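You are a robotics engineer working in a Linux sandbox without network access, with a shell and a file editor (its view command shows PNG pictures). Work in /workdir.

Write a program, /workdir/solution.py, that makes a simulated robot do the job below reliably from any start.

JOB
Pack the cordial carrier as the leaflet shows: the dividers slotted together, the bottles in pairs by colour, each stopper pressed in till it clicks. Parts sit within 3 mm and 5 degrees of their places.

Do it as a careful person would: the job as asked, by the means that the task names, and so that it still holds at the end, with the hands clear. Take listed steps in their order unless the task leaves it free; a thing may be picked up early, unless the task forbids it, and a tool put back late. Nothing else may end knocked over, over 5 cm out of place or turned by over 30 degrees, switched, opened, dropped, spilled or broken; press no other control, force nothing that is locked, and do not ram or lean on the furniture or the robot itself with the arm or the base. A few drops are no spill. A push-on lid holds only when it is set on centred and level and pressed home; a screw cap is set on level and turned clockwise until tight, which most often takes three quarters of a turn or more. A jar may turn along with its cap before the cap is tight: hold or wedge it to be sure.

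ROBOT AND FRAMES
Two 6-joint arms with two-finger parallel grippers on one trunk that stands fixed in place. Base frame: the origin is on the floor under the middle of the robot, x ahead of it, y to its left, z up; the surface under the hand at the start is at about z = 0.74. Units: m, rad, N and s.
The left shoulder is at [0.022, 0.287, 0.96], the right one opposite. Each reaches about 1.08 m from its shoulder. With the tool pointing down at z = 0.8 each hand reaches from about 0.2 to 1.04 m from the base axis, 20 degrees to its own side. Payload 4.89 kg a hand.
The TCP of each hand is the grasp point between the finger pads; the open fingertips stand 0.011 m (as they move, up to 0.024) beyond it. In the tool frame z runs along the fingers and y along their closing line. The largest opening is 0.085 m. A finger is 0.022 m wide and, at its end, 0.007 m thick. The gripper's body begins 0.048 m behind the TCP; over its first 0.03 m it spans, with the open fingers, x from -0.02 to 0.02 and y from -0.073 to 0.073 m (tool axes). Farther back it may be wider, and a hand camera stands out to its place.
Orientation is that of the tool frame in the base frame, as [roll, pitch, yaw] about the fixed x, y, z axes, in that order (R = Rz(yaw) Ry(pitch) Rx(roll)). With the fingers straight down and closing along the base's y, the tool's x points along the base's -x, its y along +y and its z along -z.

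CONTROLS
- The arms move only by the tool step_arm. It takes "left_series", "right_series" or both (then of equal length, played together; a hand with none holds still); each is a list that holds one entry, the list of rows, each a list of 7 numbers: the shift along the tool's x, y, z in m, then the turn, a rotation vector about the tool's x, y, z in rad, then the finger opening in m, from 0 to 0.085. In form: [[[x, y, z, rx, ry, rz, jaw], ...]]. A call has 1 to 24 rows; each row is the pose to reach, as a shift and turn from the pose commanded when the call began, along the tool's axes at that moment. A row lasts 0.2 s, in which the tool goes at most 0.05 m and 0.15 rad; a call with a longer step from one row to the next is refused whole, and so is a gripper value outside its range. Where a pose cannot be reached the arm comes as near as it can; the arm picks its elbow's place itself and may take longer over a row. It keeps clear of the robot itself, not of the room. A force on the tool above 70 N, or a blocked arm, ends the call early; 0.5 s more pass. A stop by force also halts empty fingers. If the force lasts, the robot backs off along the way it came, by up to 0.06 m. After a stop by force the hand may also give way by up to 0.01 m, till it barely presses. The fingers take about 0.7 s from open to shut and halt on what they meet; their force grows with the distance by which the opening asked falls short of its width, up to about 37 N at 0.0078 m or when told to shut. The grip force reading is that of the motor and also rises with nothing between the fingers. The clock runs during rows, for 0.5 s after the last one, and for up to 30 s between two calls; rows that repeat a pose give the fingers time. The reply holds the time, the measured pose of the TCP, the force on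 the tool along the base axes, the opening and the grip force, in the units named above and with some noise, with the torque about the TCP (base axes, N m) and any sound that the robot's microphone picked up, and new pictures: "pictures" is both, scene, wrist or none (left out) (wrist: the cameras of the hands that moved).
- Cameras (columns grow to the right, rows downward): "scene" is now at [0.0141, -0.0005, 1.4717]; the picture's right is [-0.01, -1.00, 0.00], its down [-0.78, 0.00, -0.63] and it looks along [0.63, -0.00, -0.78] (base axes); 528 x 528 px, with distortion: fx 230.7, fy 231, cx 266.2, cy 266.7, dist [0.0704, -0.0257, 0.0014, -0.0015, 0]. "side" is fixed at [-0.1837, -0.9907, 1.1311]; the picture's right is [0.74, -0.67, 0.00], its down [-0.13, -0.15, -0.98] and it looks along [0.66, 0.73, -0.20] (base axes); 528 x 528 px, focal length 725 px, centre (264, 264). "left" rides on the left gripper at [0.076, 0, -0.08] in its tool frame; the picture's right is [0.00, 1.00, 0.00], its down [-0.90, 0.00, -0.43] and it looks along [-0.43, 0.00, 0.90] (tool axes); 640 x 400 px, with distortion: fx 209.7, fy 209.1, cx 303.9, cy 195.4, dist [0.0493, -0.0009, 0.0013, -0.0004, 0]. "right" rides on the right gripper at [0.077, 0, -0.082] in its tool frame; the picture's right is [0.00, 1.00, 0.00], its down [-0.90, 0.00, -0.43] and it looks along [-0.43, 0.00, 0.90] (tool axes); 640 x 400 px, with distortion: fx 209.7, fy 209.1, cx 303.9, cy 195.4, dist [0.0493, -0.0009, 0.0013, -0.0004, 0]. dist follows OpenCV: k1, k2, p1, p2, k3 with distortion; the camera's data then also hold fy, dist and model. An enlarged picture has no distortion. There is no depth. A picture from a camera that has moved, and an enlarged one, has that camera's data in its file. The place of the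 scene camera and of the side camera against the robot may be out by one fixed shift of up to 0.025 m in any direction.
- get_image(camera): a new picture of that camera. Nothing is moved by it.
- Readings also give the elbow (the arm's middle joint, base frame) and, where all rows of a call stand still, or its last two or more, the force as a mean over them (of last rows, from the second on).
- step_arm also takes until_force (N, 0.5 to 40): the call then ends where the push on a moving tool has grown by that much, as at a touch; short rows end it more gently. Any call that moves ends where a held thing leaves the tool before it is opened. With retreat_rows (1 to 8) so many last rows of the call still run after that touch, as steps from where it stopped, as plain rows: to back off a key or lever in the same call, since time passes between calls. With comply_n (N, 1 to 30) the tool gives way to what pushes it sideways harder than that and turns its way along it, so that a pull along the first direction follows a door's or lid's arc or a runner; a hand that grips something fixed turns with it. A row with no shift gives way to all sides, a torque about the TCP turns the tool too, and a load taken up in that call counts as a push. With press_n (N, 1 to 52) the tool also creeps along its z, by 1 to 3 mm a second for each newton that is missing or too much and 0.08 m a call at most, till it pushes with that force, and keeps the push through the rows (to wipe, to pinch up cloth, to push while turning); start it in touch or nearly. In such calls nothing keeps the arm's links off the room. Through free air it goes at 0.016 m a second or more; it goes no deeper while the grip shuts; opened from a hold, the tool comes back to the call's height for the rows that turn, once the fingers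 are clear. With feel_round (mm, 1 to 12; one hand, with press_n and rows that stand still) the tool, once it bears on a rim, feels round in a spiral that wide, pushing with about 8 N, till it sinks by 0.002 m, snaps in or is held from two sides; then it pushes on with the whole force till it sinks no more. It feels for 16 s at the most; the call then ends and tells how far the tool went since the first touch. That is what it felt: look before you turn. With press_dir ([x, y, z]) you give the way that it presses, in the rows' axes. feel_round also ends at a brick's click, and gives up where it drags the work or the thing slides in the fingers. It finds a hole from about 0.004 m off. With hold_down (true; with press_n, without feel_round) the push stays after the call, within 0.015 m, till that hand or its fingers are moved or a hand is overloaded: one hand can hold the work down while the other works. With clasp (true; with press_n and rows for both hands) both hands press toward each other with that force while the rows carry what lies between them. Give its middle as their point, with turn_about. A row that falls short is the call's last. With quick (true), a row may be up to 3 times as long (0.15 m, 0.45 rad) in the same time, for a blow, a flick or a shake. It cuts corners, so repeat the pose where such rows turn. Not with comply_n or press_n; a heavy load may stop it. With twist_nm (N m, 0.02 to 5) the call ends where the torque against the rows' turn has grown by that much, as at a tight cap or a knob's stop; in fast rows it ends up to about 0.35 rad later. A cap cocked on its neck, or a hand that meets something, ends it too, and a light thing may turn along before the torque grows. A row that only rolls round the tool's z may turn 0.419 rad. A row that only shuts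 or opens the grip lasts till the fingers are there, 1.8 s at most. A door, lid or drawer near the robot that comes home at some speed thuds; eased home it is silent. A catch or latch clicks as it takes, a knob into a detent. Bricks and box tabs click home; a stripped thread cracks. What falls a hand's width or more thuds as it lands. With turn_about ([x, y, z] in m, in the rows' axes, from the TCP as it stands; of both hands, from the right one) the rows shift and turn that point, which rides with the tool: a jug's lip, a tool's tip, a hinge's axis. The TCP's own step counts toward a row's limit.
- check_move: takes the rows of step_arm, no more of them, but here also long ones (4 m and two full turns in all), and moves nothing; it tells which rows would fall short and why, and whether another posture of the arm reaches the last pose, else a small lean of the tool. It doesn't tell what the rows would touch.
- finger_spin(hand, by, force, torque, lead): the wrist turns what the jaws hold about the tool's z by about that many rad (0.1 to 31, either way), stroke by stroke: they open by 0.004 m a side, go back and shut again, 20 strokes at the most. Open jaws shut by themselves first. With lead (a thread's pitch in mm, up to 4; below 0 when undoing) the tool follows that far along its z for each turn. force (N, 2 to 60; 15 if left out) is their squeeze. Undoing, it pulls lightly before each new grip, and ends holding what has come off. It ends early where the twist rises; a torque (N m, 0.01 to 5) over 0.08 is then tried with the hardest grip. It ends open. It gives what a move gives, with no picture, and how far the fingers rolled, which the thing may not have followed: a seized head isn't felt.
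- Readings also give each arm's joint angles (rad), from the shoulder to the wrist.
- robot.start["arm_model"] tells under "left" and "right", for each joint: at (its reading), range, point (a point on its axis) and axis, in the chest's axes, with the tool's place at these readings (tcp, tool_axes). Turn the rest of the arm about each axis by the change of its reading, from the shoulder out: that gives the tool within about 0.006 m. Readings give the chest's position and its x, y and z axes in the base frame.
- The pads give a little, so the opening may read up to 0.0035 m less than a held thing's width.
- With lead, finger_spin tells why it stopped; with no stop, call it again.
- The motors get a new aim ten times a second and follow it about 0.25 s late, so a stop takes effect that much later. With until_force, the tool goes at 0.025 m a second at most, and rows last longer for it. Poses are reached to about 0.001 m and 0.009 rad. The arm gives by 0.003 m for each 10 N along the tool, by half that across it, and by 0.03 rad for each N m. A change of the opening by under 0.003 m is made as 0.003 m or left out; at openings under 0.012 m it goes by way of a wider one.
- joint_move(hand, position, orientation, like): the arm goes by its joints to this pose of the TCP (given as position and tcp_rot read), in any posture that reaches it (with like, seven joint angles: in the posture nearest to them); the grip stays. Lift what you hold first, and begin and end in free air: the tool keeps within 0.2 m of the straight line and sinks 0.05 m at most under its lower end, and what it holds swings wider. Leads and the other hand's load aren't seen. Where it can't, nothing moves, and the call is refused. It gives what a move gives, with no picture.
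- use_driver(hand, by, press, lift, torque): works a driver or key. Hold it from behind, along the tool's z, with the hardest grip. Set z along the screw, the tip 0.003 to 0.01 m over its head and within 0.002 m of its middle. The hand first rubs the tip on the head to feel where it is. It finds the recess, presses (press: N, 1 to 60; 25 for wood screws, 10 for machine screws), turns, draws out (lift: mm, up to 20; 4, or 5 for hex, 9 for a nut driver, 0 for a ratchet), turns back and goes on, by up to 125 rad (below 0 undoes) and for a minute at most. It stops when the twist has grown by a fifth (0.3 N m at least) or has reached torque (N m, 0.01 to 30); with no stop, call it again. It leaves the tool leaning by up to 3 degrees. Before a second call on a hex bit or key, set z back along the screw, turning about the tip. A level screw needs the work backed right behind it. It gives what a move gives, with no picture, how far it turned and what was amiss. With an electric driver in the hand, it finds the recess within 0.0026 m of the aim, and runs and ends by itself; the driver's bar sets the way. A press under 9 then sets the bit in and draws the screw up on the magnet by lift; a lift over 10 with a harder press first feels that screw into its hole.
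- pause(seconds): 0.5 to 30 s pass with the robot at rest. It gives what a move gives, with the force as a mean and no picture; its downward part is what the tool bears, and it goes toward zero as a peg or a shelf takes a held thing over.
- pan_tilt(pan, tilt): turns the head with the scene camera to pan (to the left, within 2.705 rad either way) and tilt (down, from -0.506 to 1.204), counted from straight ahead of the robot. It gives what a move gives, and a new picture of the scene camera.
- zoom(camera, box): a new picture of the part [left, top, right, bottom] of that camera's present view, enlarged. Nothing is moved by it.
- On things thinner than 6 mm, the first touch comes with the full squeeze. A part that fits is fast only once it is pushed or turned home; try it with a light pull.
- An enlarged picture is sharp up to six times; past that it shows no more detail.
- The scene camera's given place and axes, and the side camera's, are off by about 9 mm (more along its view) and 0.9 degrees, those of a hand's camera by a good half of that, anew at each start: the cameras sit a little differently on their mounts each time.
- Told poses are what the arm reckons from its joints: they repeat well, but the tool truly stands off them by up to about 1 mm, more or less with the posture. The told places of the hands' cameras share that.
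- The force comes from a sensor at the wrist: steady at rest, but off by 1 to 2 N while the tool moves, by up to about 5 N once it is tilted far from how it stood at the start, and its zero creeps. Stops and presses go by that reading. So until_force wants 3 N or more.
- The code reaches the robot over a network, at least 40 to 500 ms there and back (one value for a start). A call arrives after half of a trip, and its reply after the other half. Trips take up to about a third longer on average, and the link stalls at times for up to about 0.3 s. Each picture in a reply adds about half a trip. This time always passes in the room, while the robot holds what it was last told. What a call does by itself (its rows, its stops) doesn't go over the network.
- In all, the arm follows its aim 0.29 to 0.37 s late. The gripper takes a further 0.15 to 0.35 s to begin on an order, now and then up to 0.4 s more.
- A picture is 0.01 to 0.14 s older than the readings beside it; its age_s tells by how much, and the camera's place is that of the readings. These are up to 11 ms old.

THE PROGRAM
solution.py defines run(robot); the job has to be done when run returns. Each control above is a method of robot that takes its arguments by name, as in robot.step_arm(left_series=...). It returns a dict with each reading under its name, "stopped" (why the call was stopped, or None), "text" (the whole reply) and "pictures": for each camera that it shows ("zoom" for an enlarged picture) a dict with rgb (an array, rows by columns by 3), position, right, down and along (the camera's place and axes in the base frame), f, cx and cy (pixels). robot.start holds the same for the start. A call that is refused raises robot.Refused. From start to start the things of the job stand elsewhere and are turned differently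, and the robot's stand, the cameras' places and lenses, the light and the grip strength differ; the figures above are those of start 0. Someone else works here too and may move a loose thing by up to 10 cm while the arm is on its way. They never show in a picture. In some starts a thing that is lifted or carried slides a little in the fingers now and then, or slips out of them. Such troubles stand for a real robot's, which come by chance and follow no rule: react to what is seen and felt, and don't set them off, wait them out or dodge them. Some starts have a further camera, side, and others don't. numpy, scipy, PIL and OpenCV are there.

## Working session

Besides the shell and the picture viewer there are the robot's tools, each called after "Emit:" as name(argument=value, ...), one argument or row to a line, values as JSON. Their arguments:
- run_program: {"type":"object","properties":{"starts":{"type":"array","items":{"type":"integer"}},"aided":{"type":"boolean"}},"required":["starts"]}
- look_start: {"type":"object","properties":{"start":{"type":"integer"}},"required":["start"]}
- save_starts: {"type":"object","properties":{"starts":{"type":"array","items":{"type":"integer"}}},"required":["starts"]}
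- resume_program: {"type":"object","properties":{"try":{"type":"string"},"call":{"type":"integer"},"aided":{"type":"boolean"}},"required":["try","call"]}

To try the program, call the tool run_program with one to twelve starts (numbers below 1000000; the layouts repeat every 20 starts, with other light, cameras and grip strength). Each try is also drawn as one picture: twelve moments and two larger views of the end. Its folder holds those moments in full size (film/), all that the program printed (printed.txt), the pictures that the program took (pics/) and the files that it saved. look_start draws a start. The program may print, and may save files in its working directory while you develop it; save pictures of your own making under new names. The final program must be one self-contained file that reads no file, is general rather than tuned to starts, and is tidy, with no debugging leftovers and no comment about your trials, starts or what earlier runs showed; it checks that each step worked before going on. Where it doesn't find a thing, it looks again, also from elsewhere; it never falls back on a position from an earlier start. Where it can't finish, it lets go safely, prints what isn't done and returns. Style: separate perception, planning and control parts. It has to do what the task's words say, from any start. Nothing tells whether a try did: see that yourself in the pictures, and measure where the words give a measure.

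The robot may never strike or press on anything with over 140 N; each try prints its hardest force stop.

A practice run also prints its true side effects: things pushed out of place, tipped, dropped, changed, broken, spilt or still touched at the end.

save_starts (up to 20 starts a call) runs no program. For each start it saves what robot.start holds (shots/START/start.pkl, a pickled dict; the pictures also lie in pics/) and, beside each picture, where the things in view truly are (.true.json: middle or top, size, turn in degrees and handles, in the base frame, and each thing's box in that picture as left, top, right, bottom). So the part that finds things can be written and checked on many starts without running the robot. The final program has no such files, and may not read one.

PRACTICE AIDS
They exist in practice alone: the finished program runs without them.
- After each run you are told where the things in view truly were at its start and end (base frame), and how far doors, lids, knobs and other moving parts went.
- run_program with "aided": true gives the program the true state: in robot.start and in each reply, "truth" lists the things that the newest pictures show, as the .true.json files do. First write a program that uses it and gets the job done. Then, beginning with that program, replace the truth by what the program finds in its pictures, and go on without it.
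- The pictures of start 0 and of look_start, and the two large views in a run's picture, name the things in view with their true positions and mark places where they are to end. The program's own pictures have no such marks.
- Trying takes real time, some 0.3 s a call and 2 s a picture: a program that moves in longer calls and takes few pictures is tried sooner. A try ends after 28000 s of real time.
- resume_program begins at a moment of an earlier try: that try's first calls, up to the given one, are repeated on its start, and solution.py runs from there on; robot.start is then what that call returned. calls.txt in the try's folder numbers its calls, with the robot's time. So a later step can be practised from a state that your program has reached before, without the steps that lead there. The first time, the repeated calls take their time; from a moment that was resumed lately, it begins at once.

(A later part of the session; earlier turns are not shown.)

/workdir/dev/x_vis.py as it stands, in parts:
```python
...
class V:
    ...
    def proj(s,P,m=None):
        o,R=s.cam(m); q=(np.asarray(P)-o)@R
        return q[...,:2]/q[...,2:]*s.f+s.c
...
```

View /workdir/pics/b.png

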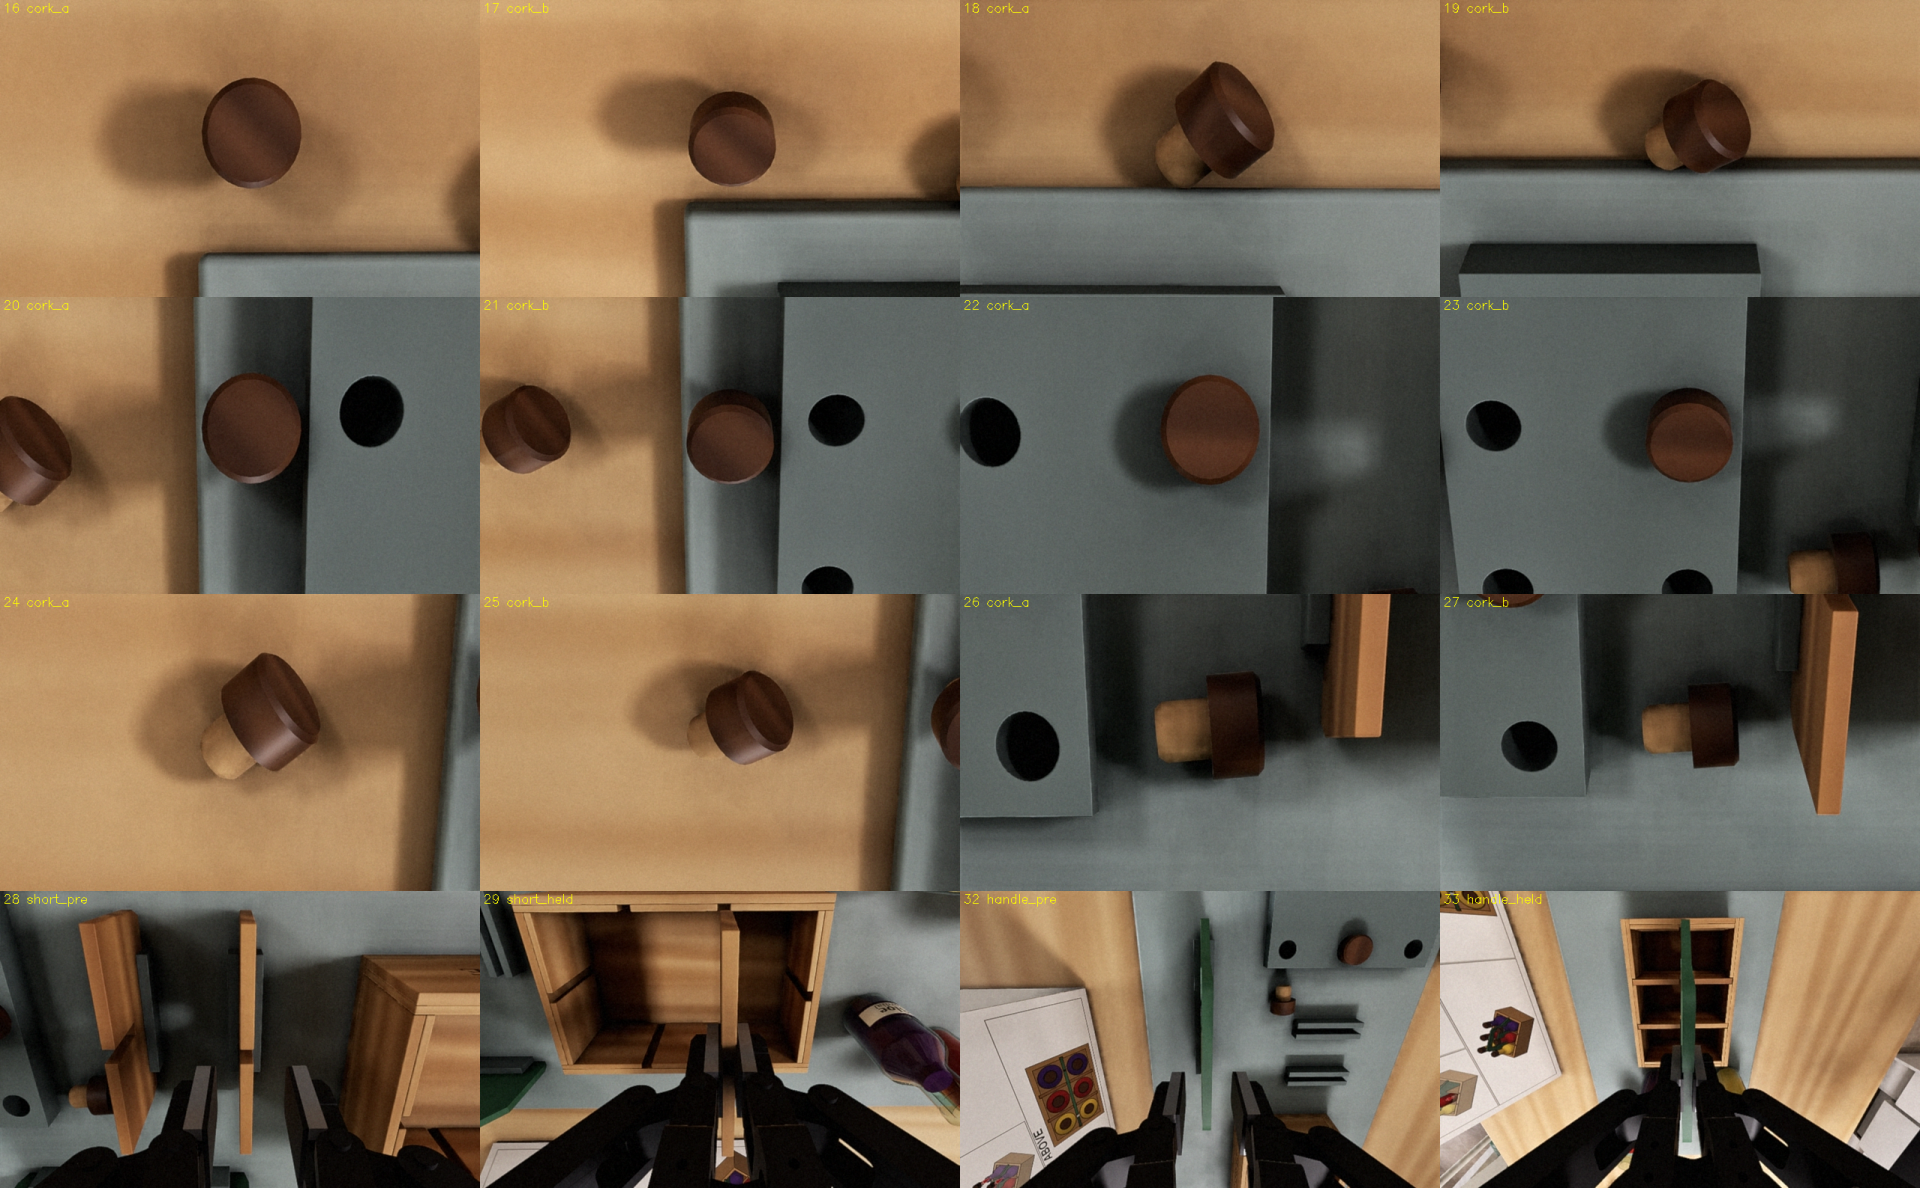

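View /workdir/pics/c.png

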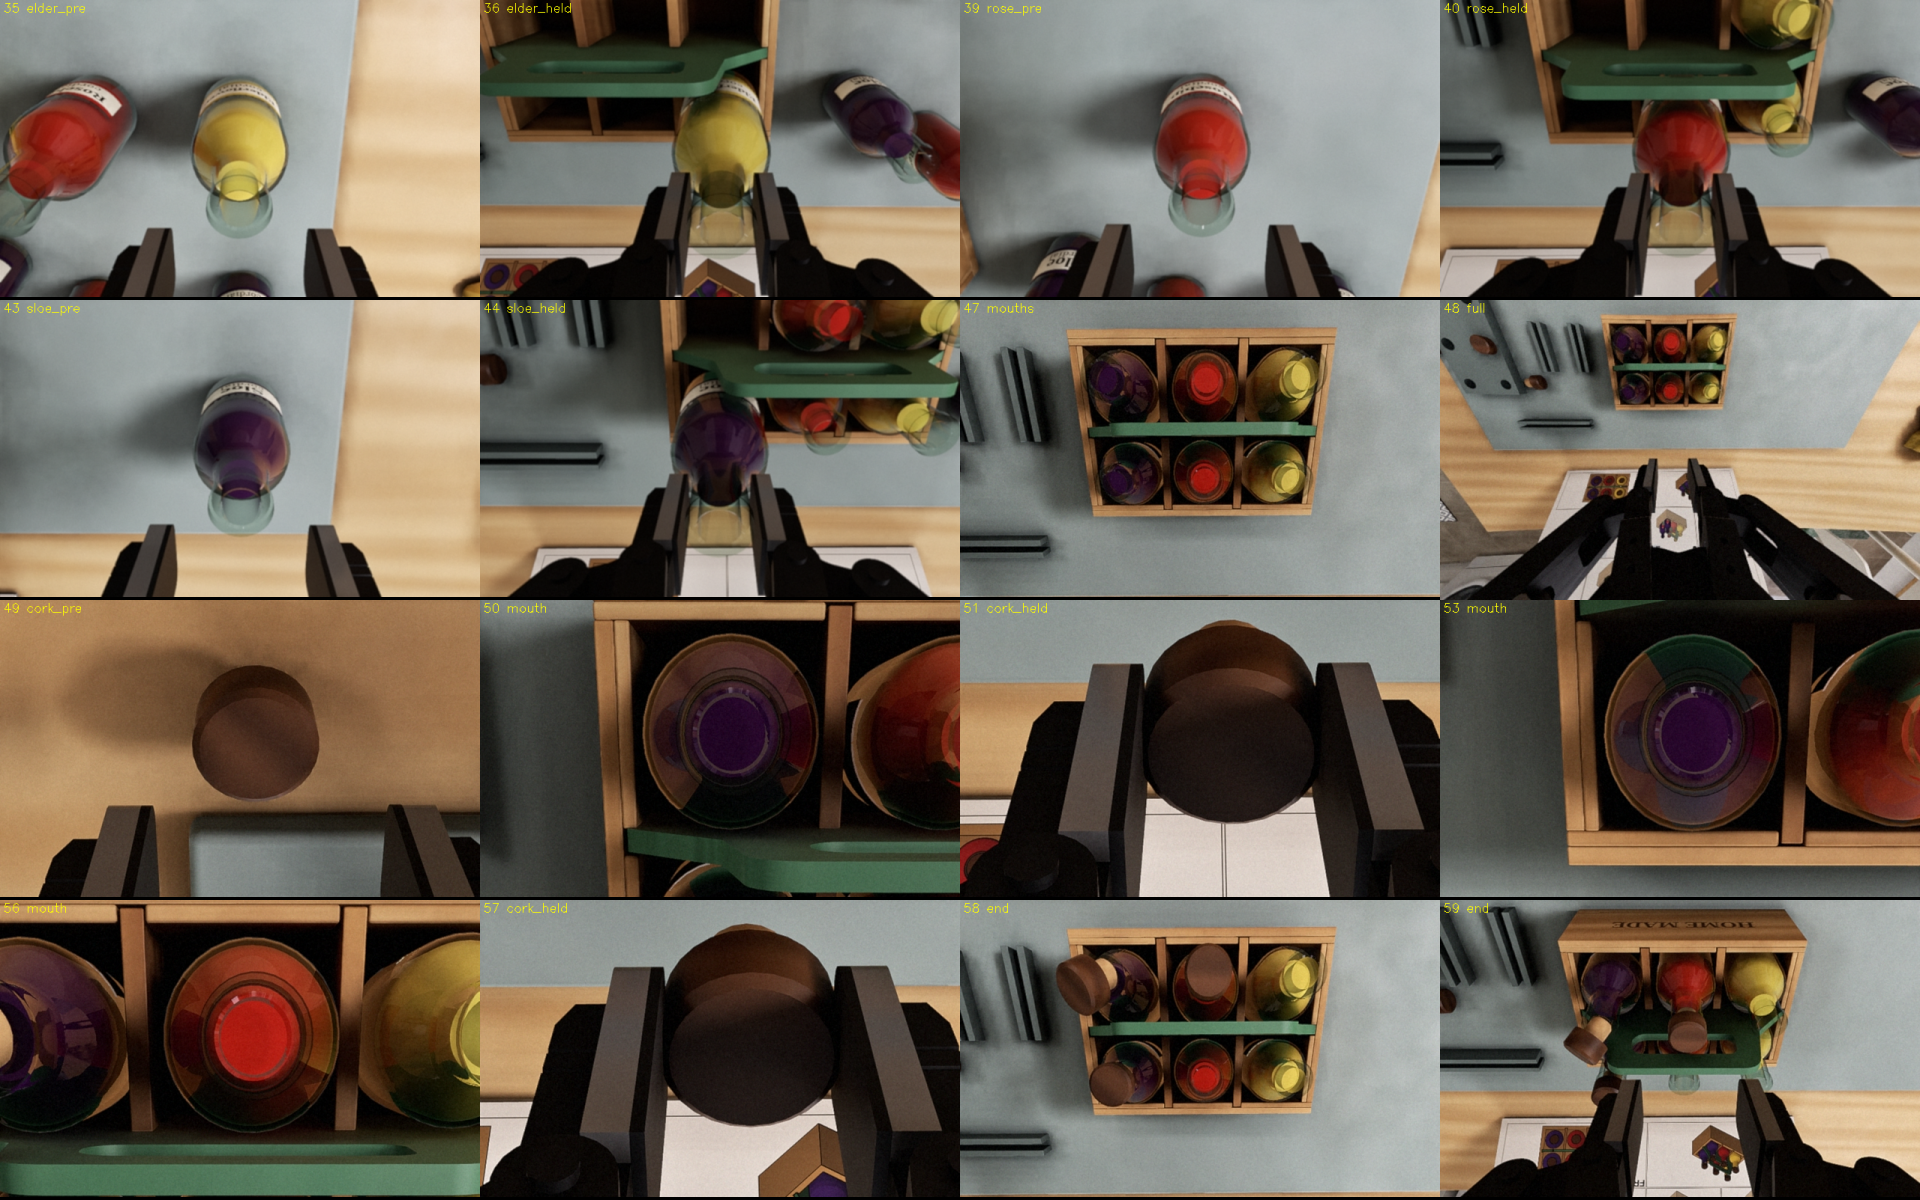

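View /workdir/pics/a.png

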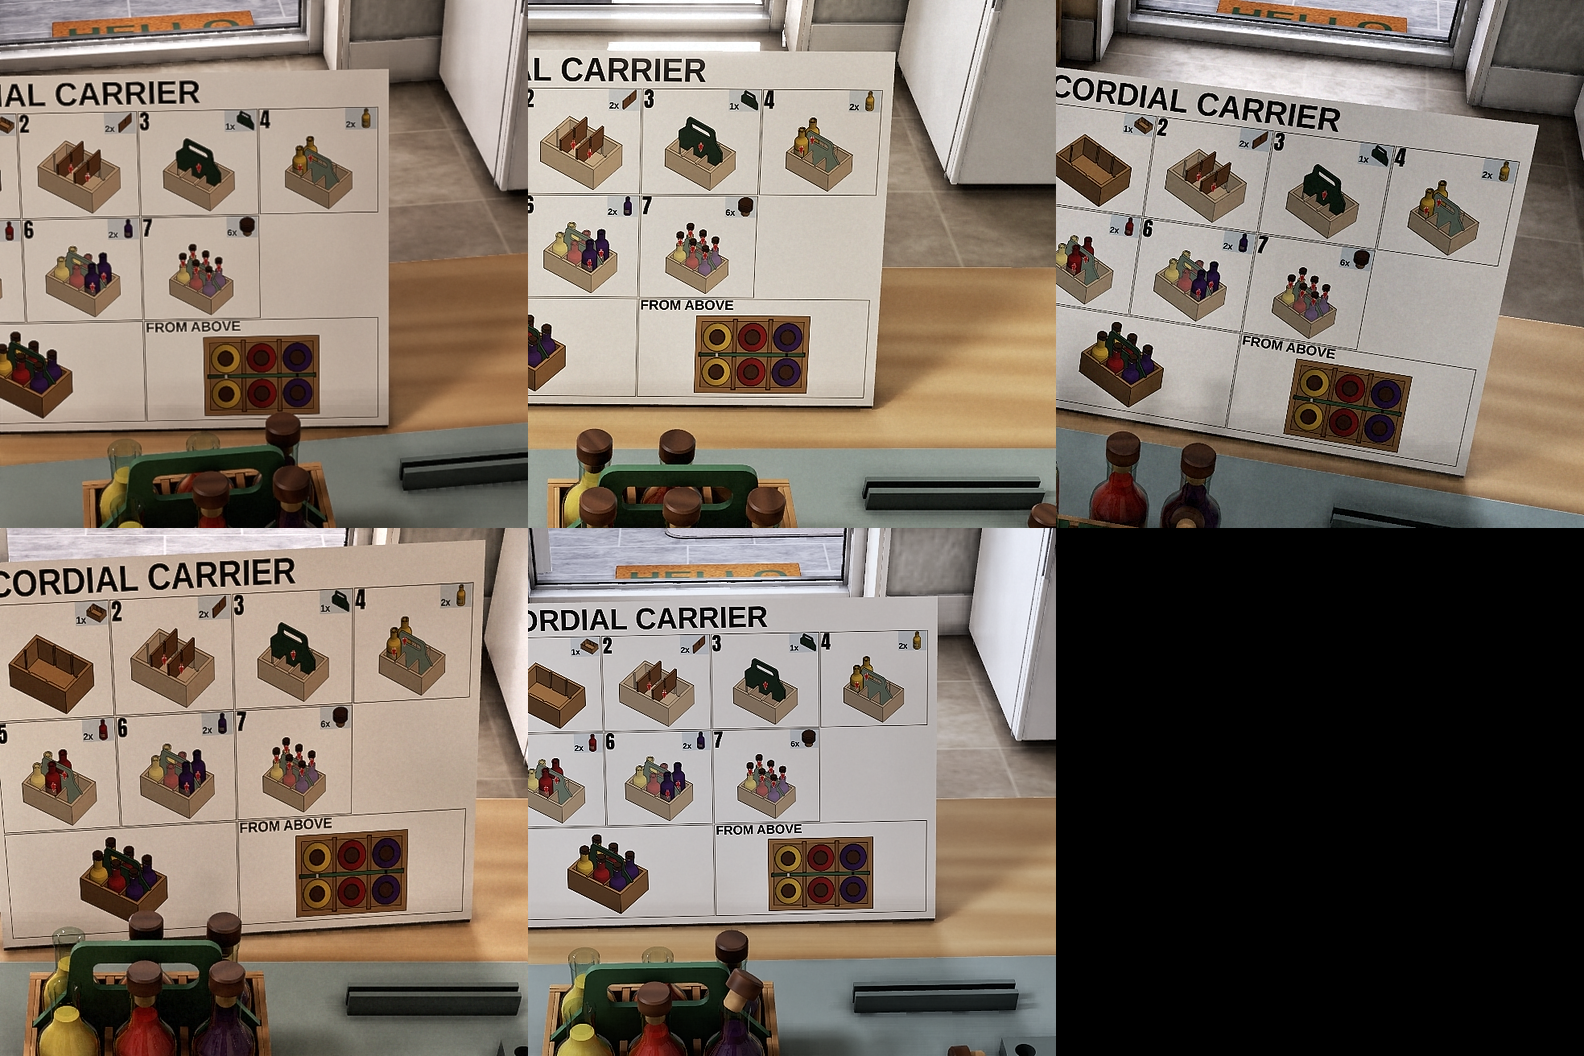

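```bash
cd /workdir && python - <<'E'
import pickle
L=pickle.load(open('runs/008_start5/log.pkl','rb'))
p=L[18]; print({k:v for k,v in p.items() if k not in('rgb','truth')})
for t in p['truth']: print(t)
for t in L[24]['truth']: print(t)
for t in L[1]['truth'][:4]: print(t)
E
cat runs/008_start5/calls.txt | head -5; ls runs/008_start5 runs/008_start5/pics | head -24
```

```text
{'position': array([ 0.575 , -0.2969,  1.021 ]), 'right': array([-0.0065,  1.    ,  0.0042]), 'down': array([0.9026, 0.004 , 0.4304]), 'along': array([ 0.4303,  0.0066, -0.9026]), 'f': 1263.2, 'cx': 322.1, 'cy': 796.7, 'age_s': 0.051, 'tag': 'cork_a', 'hand': 'right', 'pose': array([ 0.653     , -0.296     ,  0.9398    ,  0.00559265,  0.        ,
        0.00359265]), 'width': 0.0851, 'time': 74.5}
{'name': 'short divider', 'centre': [0.69, -0.15, 0.782], 'size': [0.112, 0.006, 0.062], 'yaw': 0.0, 'tilt': 0, 'foot_top_z': [0.751, 0.813]}
{'name': 'short divider', 'centre': [0.69, -0.21, 0.782], 'size': [0.112, 0.006, 0.062], 'yaw': 0.0, 'tilt': 0, 'foot_top_z': [0.751, 0.813]}
{'name': 'handle divider', 'centre': [0.825, -0.23, 0.818], 'size': [0.168, 0.006, 0.134], 'yaw': -90.0, 'tilt': 0, 'foot_top_z': [0.751, 0.885]}
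{'name': 'elderflower gift bottle', 'centre': [0.66, 0.34, 0.81], 'size': [0.046, 0.046, 0.118], 'yaw': -90.0, 'tilt': 0, 'foot_top_z': [0.751, 0.869]}
{'name': 'elderflower gift bottle', 'centre': [0.637, 0.166, 0.81], 'size': [0.046, 0.046, 0.118], 'yaw': -113.0, 'tilt': 0, 'foot_top_z': [0.751, 0.869]}
{'name': 'rosehip gift bottle', 'centre': [0.66, 0.255, 0.81], 'size': [0.046, 0.046, 0.118], 'yaw': -90.0, 'tilt': 0, 'foot_top_z': [0.751, 0.869]}
{'name': 'rosehip gift bottle', 'centre': [0.806, 0.238, 0.81], 'size': [0.046, 0.046, 0.118], 'yaw': 38.0, 'tilt': 0, 'foot_top_z': [0.751, 0.869]}
{'name': 'sloe gift bottle', 'centre': [0.8, 0.343, 0.81], 'size': [0.046, 0.046, 0.118], 'yaw': -90.0, 'tilt': 0, 'foot_top_z': [0.751, 0.869]}
{'name': 'sloe gift bottle', 'centre': [0.77, 0.17, 0.81], 'size': [0.046, 0.046, 0.118], 'yaw': -90.0, 'tilt': 0, 'foot_top_z': [0.751, 0.869]}
{'name': 'cork stopper', 'centre': [0.56, -0.38, 0.754], 'size': [0.025, 0.025, 0.028], 'yaw': 48.0, 'tilt': 0, 'foot_top_z': [0.74, 0.767]}
{'name': 'cork stopper', 'centre': [0.577, -0.296, 0.751], 'size': [0.025, 0.025, 0.028], 'yaw': -112.0, 'tilt': 67, 'foot_top_z': [0.73, 0.773]}
{'name': 'cork stopper', 'centre': [0.694, -0.38, 0.765], 'size': [0.025, 0.025, 0.028], 'yaw': 50.0, 'tilt': 0, 'foot_top_z': [0.751, 0.778]}
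{'name': 'cork stopper', 'centre': [0.69, -0.291, 0.769], 'size': [0.025, 0.025, 0.028], 'yaw': -90.0, 'tilt': 0, 'foot_top_z': [0.755, 0.782]}
{'name': 'cork stopper', 'centre': [0.702, -0.448, 0.751], 'size': [0.025, 0.025, 0.028], 'yaw': 36.0, 'tilt': 67, 'foot_top_z': [0.734, 0.769]}
{'name': 'cork stopper', 'centre': [0.744, -0.244, 0.763], 'size': [0.025, 0.025, 0.028], 'yaw': 4.0, 'tilt': 90, 'foot_top_z': [0.749, 0.778]}
{'name': 'cordial carrier board', 'centre': [0.74, 0.005, 0.755], 'size': [0.8, 0.3, 0.031], 'yaw': -90.0, 'tilt': 0, 'foot_top_z': [0.74, 0.771]}
{'name': 'short divider', 'centre': [0.69, -0.15, 0.782], 'size': [0.112, 0.006, 0.062], 'yaw': 0.0, 'tilt': 0, 'foot_top_z': [0.751, 0.813]}
{'name': 'short divider', 'centre': [0.69, -0.21, 0.782], 'size': [0.112, 0.006, 0.062], 'yaw': 0.0, 'tilt': 0, 'foot_top_z': [0.751, 0.813]}
{'name': 'handle divider', 'centre': [0.825, -0.23, 0.818], 'size': [0.168, 0.006, 0.134], 'yaw': -90.0, 'tilt': 0, 'foot_top_z': [0.751, 0.885]}
{'name': 'elderflower gift bottle', 'centre': [0.66, 0.34, 0.81], 'size': [0.046, 0.046, 0.118], 'yaw': -90.0, 'tilt': 0, 'foot_top_z': [0.751, 0.869]}
{'name': 'elderflower gift bottle', 'centre': [0.637, 0.166, 0.81], 'size': [0.046, 0.046, 0.118], 'yaw': -113.0, 'tilt': 0, 'foot_top_z': [0.751, 0.869]}
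{'name': 'rosehip gift bottle', 'centre': [0.66, 0.255, 0.81], 'size': [0.046, 0.046, 0.118], 'yaw': -90.0, 'tilt': 0, 'foot_top_z': [0.751, 0.869]}
{'name': 'rosehip gift bottle', 'centre': [0.806, 0.238, 0.81], 'size': [0.046, 0.046, 0.118], 'yaw': 38.0, 'tilt': 0, 'foot_top_z': [0.751, 0.869]}
{'name': 'sloe gift bottle', 'centre': [0.8, 0.343, 0.81], 'size': [0.046, 0.046, 0.118], 'yaw': -90.0, 'tilt': 0, 'foot_top_z': [0.751, 0.869]}
{'name': 'sloe gift bottle', 'centre': [0.77, 0.17, 0.81], 'size': [0.046, 0.046, 0.118], 'yaw': -90.0, 'tilt': 0, 'foot_top_z': [0.751, 0.869]}
{'name': 'cork stopper', 'centre': [0.56, -0.38, 0.754], 'size': [0.025, 0.025, 0.028], 'yaw': 48.0, 'tilt': 0, 'foot_top_z': [0.74, 0.767]}
{'name': 'cork stopper', 'centre': [0.577, -0.296, 0.751], 'size': [0.025, 0.025, 0.028], 'yaw': -112.0, 'tilt': 67, 'foot_top_z': [0.73, 0.773]}
{'name': 'cork stopper', 'centre': [0.694, -0.38, 0.765], 'size': [0.025, 0.025, 0.028], 'yaw': 50.0, 'tilt': 0, 'foot_top_z': [0.751, 0.778]}
{'name': 'cork stopper', 'centre': [0.69, -0.291, 0.769], 'size': [0.025, 0.025, 0.028], 'yaw': -90.0, 'tilt': 0, 'foot_top_z': [0.755, 0.782]}
{'name': 'cork stopper', 'centre': [0.702, -0.448, 0.751], 'size': [0.025, 0.025, 0.028], 'yaw': 36.0, 'tilt': 67, 'foot_top_z': [0.734, 0.769]}
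{'name': 'cork stopper', 'centre': [0.744, -0.244, 0.763], 'size': [0.025, 0.025, 0.028], 'yaw': 4.0, 'tilt': 90, 'foot_top_z': [0.749, 0.778]}
{'name': 'short divider', 'centre': [0.69, -0.15, 0.782], 'size': [0.112, 0.006, 0.062], 'yaw': 0.0, 'tilt': 0, 'foot_top_z': [0.751, 0.813]}
{'name': 'short divider', 'centre': [0.69, -0.21, 0.782], 'size': [0.112, 0.006, 0.062], 'yaw': 0.0, 'tilt': 0, 'foot_top_z': [0.751, 0.813]}
{'name': 'handle divider', 'centre': [0.825, -0.23, 0.818], 'size': [0.168, 0.006, 0.134], 'yaw': -90.0, 'tilt': 0, 'foot_top_z': [0.751, 0.885]}
{'name': 'elderflower gift bottle', 'centre': [0.66, 0.34, 0.81], 'size': [0.046, 0.046, 0.118], 'yaw': -90.0, 'tilt': 0, 'foot_top_z': [0.751, 0.869]}
1 2.4 s step_arm
2 5.1 s step_arm
3 5.4 s get_image
4 7.4 s step_arm
5 7.6 s zoom
runs/008_start5:
calls.txt
film
film.png
log.pkl
log.txt
pics
printed.txt
solution.py

runs/008_start5/pics:
000_left.json
000_left.png
000_right.json
000_right.png
000_scene.json
000_scene.png
000_side.json
000_side.png
004_left.json
004_left.png
006_zoom.json
006_zoom.png
009_zoom.json
```

```bash
cd /workdir && cat > dev/data.py <<'E'
import pickle,glob,cv2,numpy as np
RUNS=['006_start2','006_start4']+['008_start%d'%k for k in(5,9,14,18,19,32,35)]
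def load(r):
    L=pickle.load(open(f'/workdir/runs/{r}/log.pkl','rb'))
    for p in L:
        if p['rgb'].ndim<3: p['rgb']=cv2.imdecode(p['rgb'],1)
        t=p.get('truth'); p['truth']=(t['things'] if isinstance(t,dict) else t) or []
    return L
def origin(L):
    h=[x for x in L[0]['truth'] if x['name']=='handle divider'][0]['centre']
    return np.array([h[0]-.105,h[1]+.235,0])
E
cat > dev/col.py <<'E'
import sys; sys.path.insert(0,'dev')
from data import *; from x_vis import V
rng=np.random.default_rng(0)
S={}
def add(k,v,P,gain):
    uv=v.proj(np.array(P)); H,W=v.rgb.shape[:2]
    ok=(uv[:,0]>3)&(uv[:,0]<W-3)&(uv[:,1]>3)&(uv[:,1]<H-3)
    fy=(uv[:,1]-v.c[1])/v.f<.17
    uv=uv[ok&fy].astype(int); S.setdefault(k,[]).extend(v.im[uv[:,1],uv[:,0]]*gain)
def disc(c,r,n=30):
    a=rng.uniform(0,6.3,n); q=r*np.sqrt(rng.uniform(0,1,n)); return np.array(c)+np.c_[q*np.cos(a),q*np.sin(a),0*a]
for r in RUNS:
    L=load(r); o=origin(L); G={}
    for p in L:
        if p['hand']=='scene': continue
        v=V(p); t=p['tag']
        if t=='wide':
            uv=v.proj(o+np.c_[rng.uniform(-.11,-.09,200),rng.uniform(-.1,.1,200),np.full(200,.751)]).astype(int); m=np.median(v.im[uv[:,1],uv[:,0]],0); G[p['hand']]=m.mean()/m
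            print(r,p['hand'],m.round(),end=' | ')
        g=G[p['hand']]
        if t in('cal','survey','wide'):
            add('mat',v,o+np.c_[rng.uniform(-.12,-.1,30),rng.uniform(-.2,.1,30),np.full(30,.751)],g)
            add('table',v,o+np.c_[rng.uniform(-.2,-.14,30),rng.uniform(-.2,.3,30),np.full(30,.74)],g)
        if t=='cal':
            add('wood',v,o+np.c_[rng.uniform(-.04,.04,20),rng.uniform(-.07,.07,20),np.full(20,.81)],g)
        for x in p['truth']:
            c=np.array(x['centre']); n=x['name']
            if 'cork' in n and t in('cork_a','cork_b','survey','cork_pre') and x['tilt']==0:
                add('head',v,disc(c+[0,0,.012],.007,10),g)
                if t=='cork_a' and c[2]<.756:
                    a=rng.uniform(0,6.3,30); add('tshadow',v,c+np.c_[.017*np.cos(a),.017*np.sin(a),0*a+.012],g)
            if 'cork' in n and t=='cork_held' and c[2]>.9: 
                uv=v.proj(disc(c+[0,0,.008],.005,30)).astype(int); S.setdefault('headheld',[]).extend(v.im[uv[:,1].clip(0,390),uv[:,0].clip(0,639)]*g)
            if 'gift' in n and (t=='survey' or 'pre' in t) and x['tilt']==0 and p['hand']=='left': add(n[:4],v,disc(c+[0,0,.015],.011,10),g)
            if 'handle' in n and t in('survey','divs','cal'): add('green',v,c+np.c_[np.zeros(20),rng.uniform(-.05,.05,20),rng.uniform(-.02,.02,20)],g)
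            if 'short' in n and t in('survey','cal','short_pre'): add('short',v,c+np.c_[rng.choice([-1,1],20)*rng.uniform(.01,.05,20),np.zeros(20),rng.uniform(0.0,.025,20)],g)
    print()
pickle.dump(S,open('dev/S.pkl','wb'))
for k,c in S.items():
    c=np.array(c); s=c.sum(1)+30; a=(c[:,0]-c[:,1])/s; b=(c[:,1]-c[:,2])/s
    f=lambda x:np.percentile(x,[3,15,50,85,97]).round(2)
    print(f'{k:9}',len(c),'a',f(a),'b',f(b),'L',np.percentile(c.mean(1),[3,15,50,85,97]).round())
im=np.full((800,1200,3),255,np.uint8)
cols=dict(mat=(128,128,128),table=(0,200,255),wood=(0,100,255),short=(255,0,255),head=(0,0,0),headheld=(255,120,0),tshadow=(0,160,0),elde=(0,220,220),rose=(0,0,255),sloe=(160,0,100),green=(100,255,100))
for k,c in S.items():
    c=np.array(c); c=c[rng.permutation(len(c))[:1200]]; s=c.sum(1)+30; a=(c[:,0]-c[:,1])/s; b=(c[:,1]-c[:,2])/s
    for x,y in zip(a,b): cv2.circle(im,(int(400+x*1100),int(450-y*1100)),1,cols[k],-1)
for t in np.arange(-.3,.8,.1):
    cv2.line(im,(int(400+t*1100),0),(int(400+t*1100),800),(200,200,200)); cv2.line(im,(0,int(450-t*1100)),(1200,int(450-t*1100)),(200,200,200)); cv2.putText(im,f'{t:.1f}',(int(400+t*1100),790),0,.5,0); cv2.putText(im,f'{t:.1f}',(0,int(450-t*1100)),0,.5,0)
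cv2.imwrite('pics/a.png',im)
E
python dev/col.py
```

```text
006_start2 left [89. 92. 86.] | 006_start2 right [117. 123. 116.] | 
006_start4 left [150. 159. 148.] | 006_start4 right [140. 145. 132.] | 
008_start5 left [119. 126. 125.] | 008_start5 right [151. 157. 154.] | 
008_start9 left [112. 121. 117.] | 008_start9 right [110. 118. 114.] | 
008_start14 left [96. 96. 86.] | 008_start14 right [65. 65. 57.] | 
008_start18 left [ 92. 107. 108.] | 008_start18 right [75. 84. 84.] | 
008_start19 left [72. 78. 76.] | 008_start19 right [79. 88. 88.] | 
008_start32 left [74. 82. 79.] | 008_start32 right [ 89. 103. 101.] | 
008_start35 left [93. 97. 89.] | 008_start35 right [116. 121. 113.] | 
mat       2212 a [-0.01 -0.   -0.    0.    0.  ] b [-0.01 -0.    0.    0.    0.01] L [ 66.  80. 102. 140. 161.]
table     1234 a [0.06 0.09 0.11 0.12 0.14] b [0.05 0.07 0.09 0.09 0.1 ] L [ 38.  93. 122. 158. 181.]
wood      1800 a [0.13 0.15 0.18 0.22 0.25] b [0.04 0.1  0.11 0.13 0.15] L [  6.  18.  50.  91. 130.]
short     2178 a [0.01 0.16 0.2  0.22 0.24] b [0.01 0.1  0.13 0.14 0.15] L [ 13.  27.  49.  86. 126.]
green     741 a [-0.18 -0.16 -0.13 -0.09 -0.06] b [0.09 0.11 0.13 0.14 0.16] L [16. 19. 30. 42. 58.]
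elde      389 a [0.04 0.06 0.08 0.11 0.13] b [0.14 0.16 0.2  0.22 0.23] L [ 43.  74. 109. 142. 177.]
rose      594 a [0.22 0.38 0.48 0.56 0.61] b [0.01 0.03 0.04 0.06 0.08] L [26. 36. 53. 75. 98.]
sloe      495 a [0.06 0.11 0.18 0.23 0.25] b [-0.2  -0.16 -0.12 -0.08 -0.03] L [11. 16. 28. 44. 58.]
head      1907 a [0.   0.15 0.17 0.19 0.2 ] b [0.02 0.05 0.07 0.09 0.1 ] L [19. 27. 40. 51. 87.]
headheld  600 a [0.06 0.08 0.1  0.16 0.25] b [-0.01  0.    0.03  0.05  0.08] L [ 8. 12. 22. 32. 46.]
tshadow   405 a [-0.01  0.11  0.13  0.15  0.19] b [-0.    0.07  0.09  0.1   0.11] L [ 25.  45.  82. 112. 121.]
```

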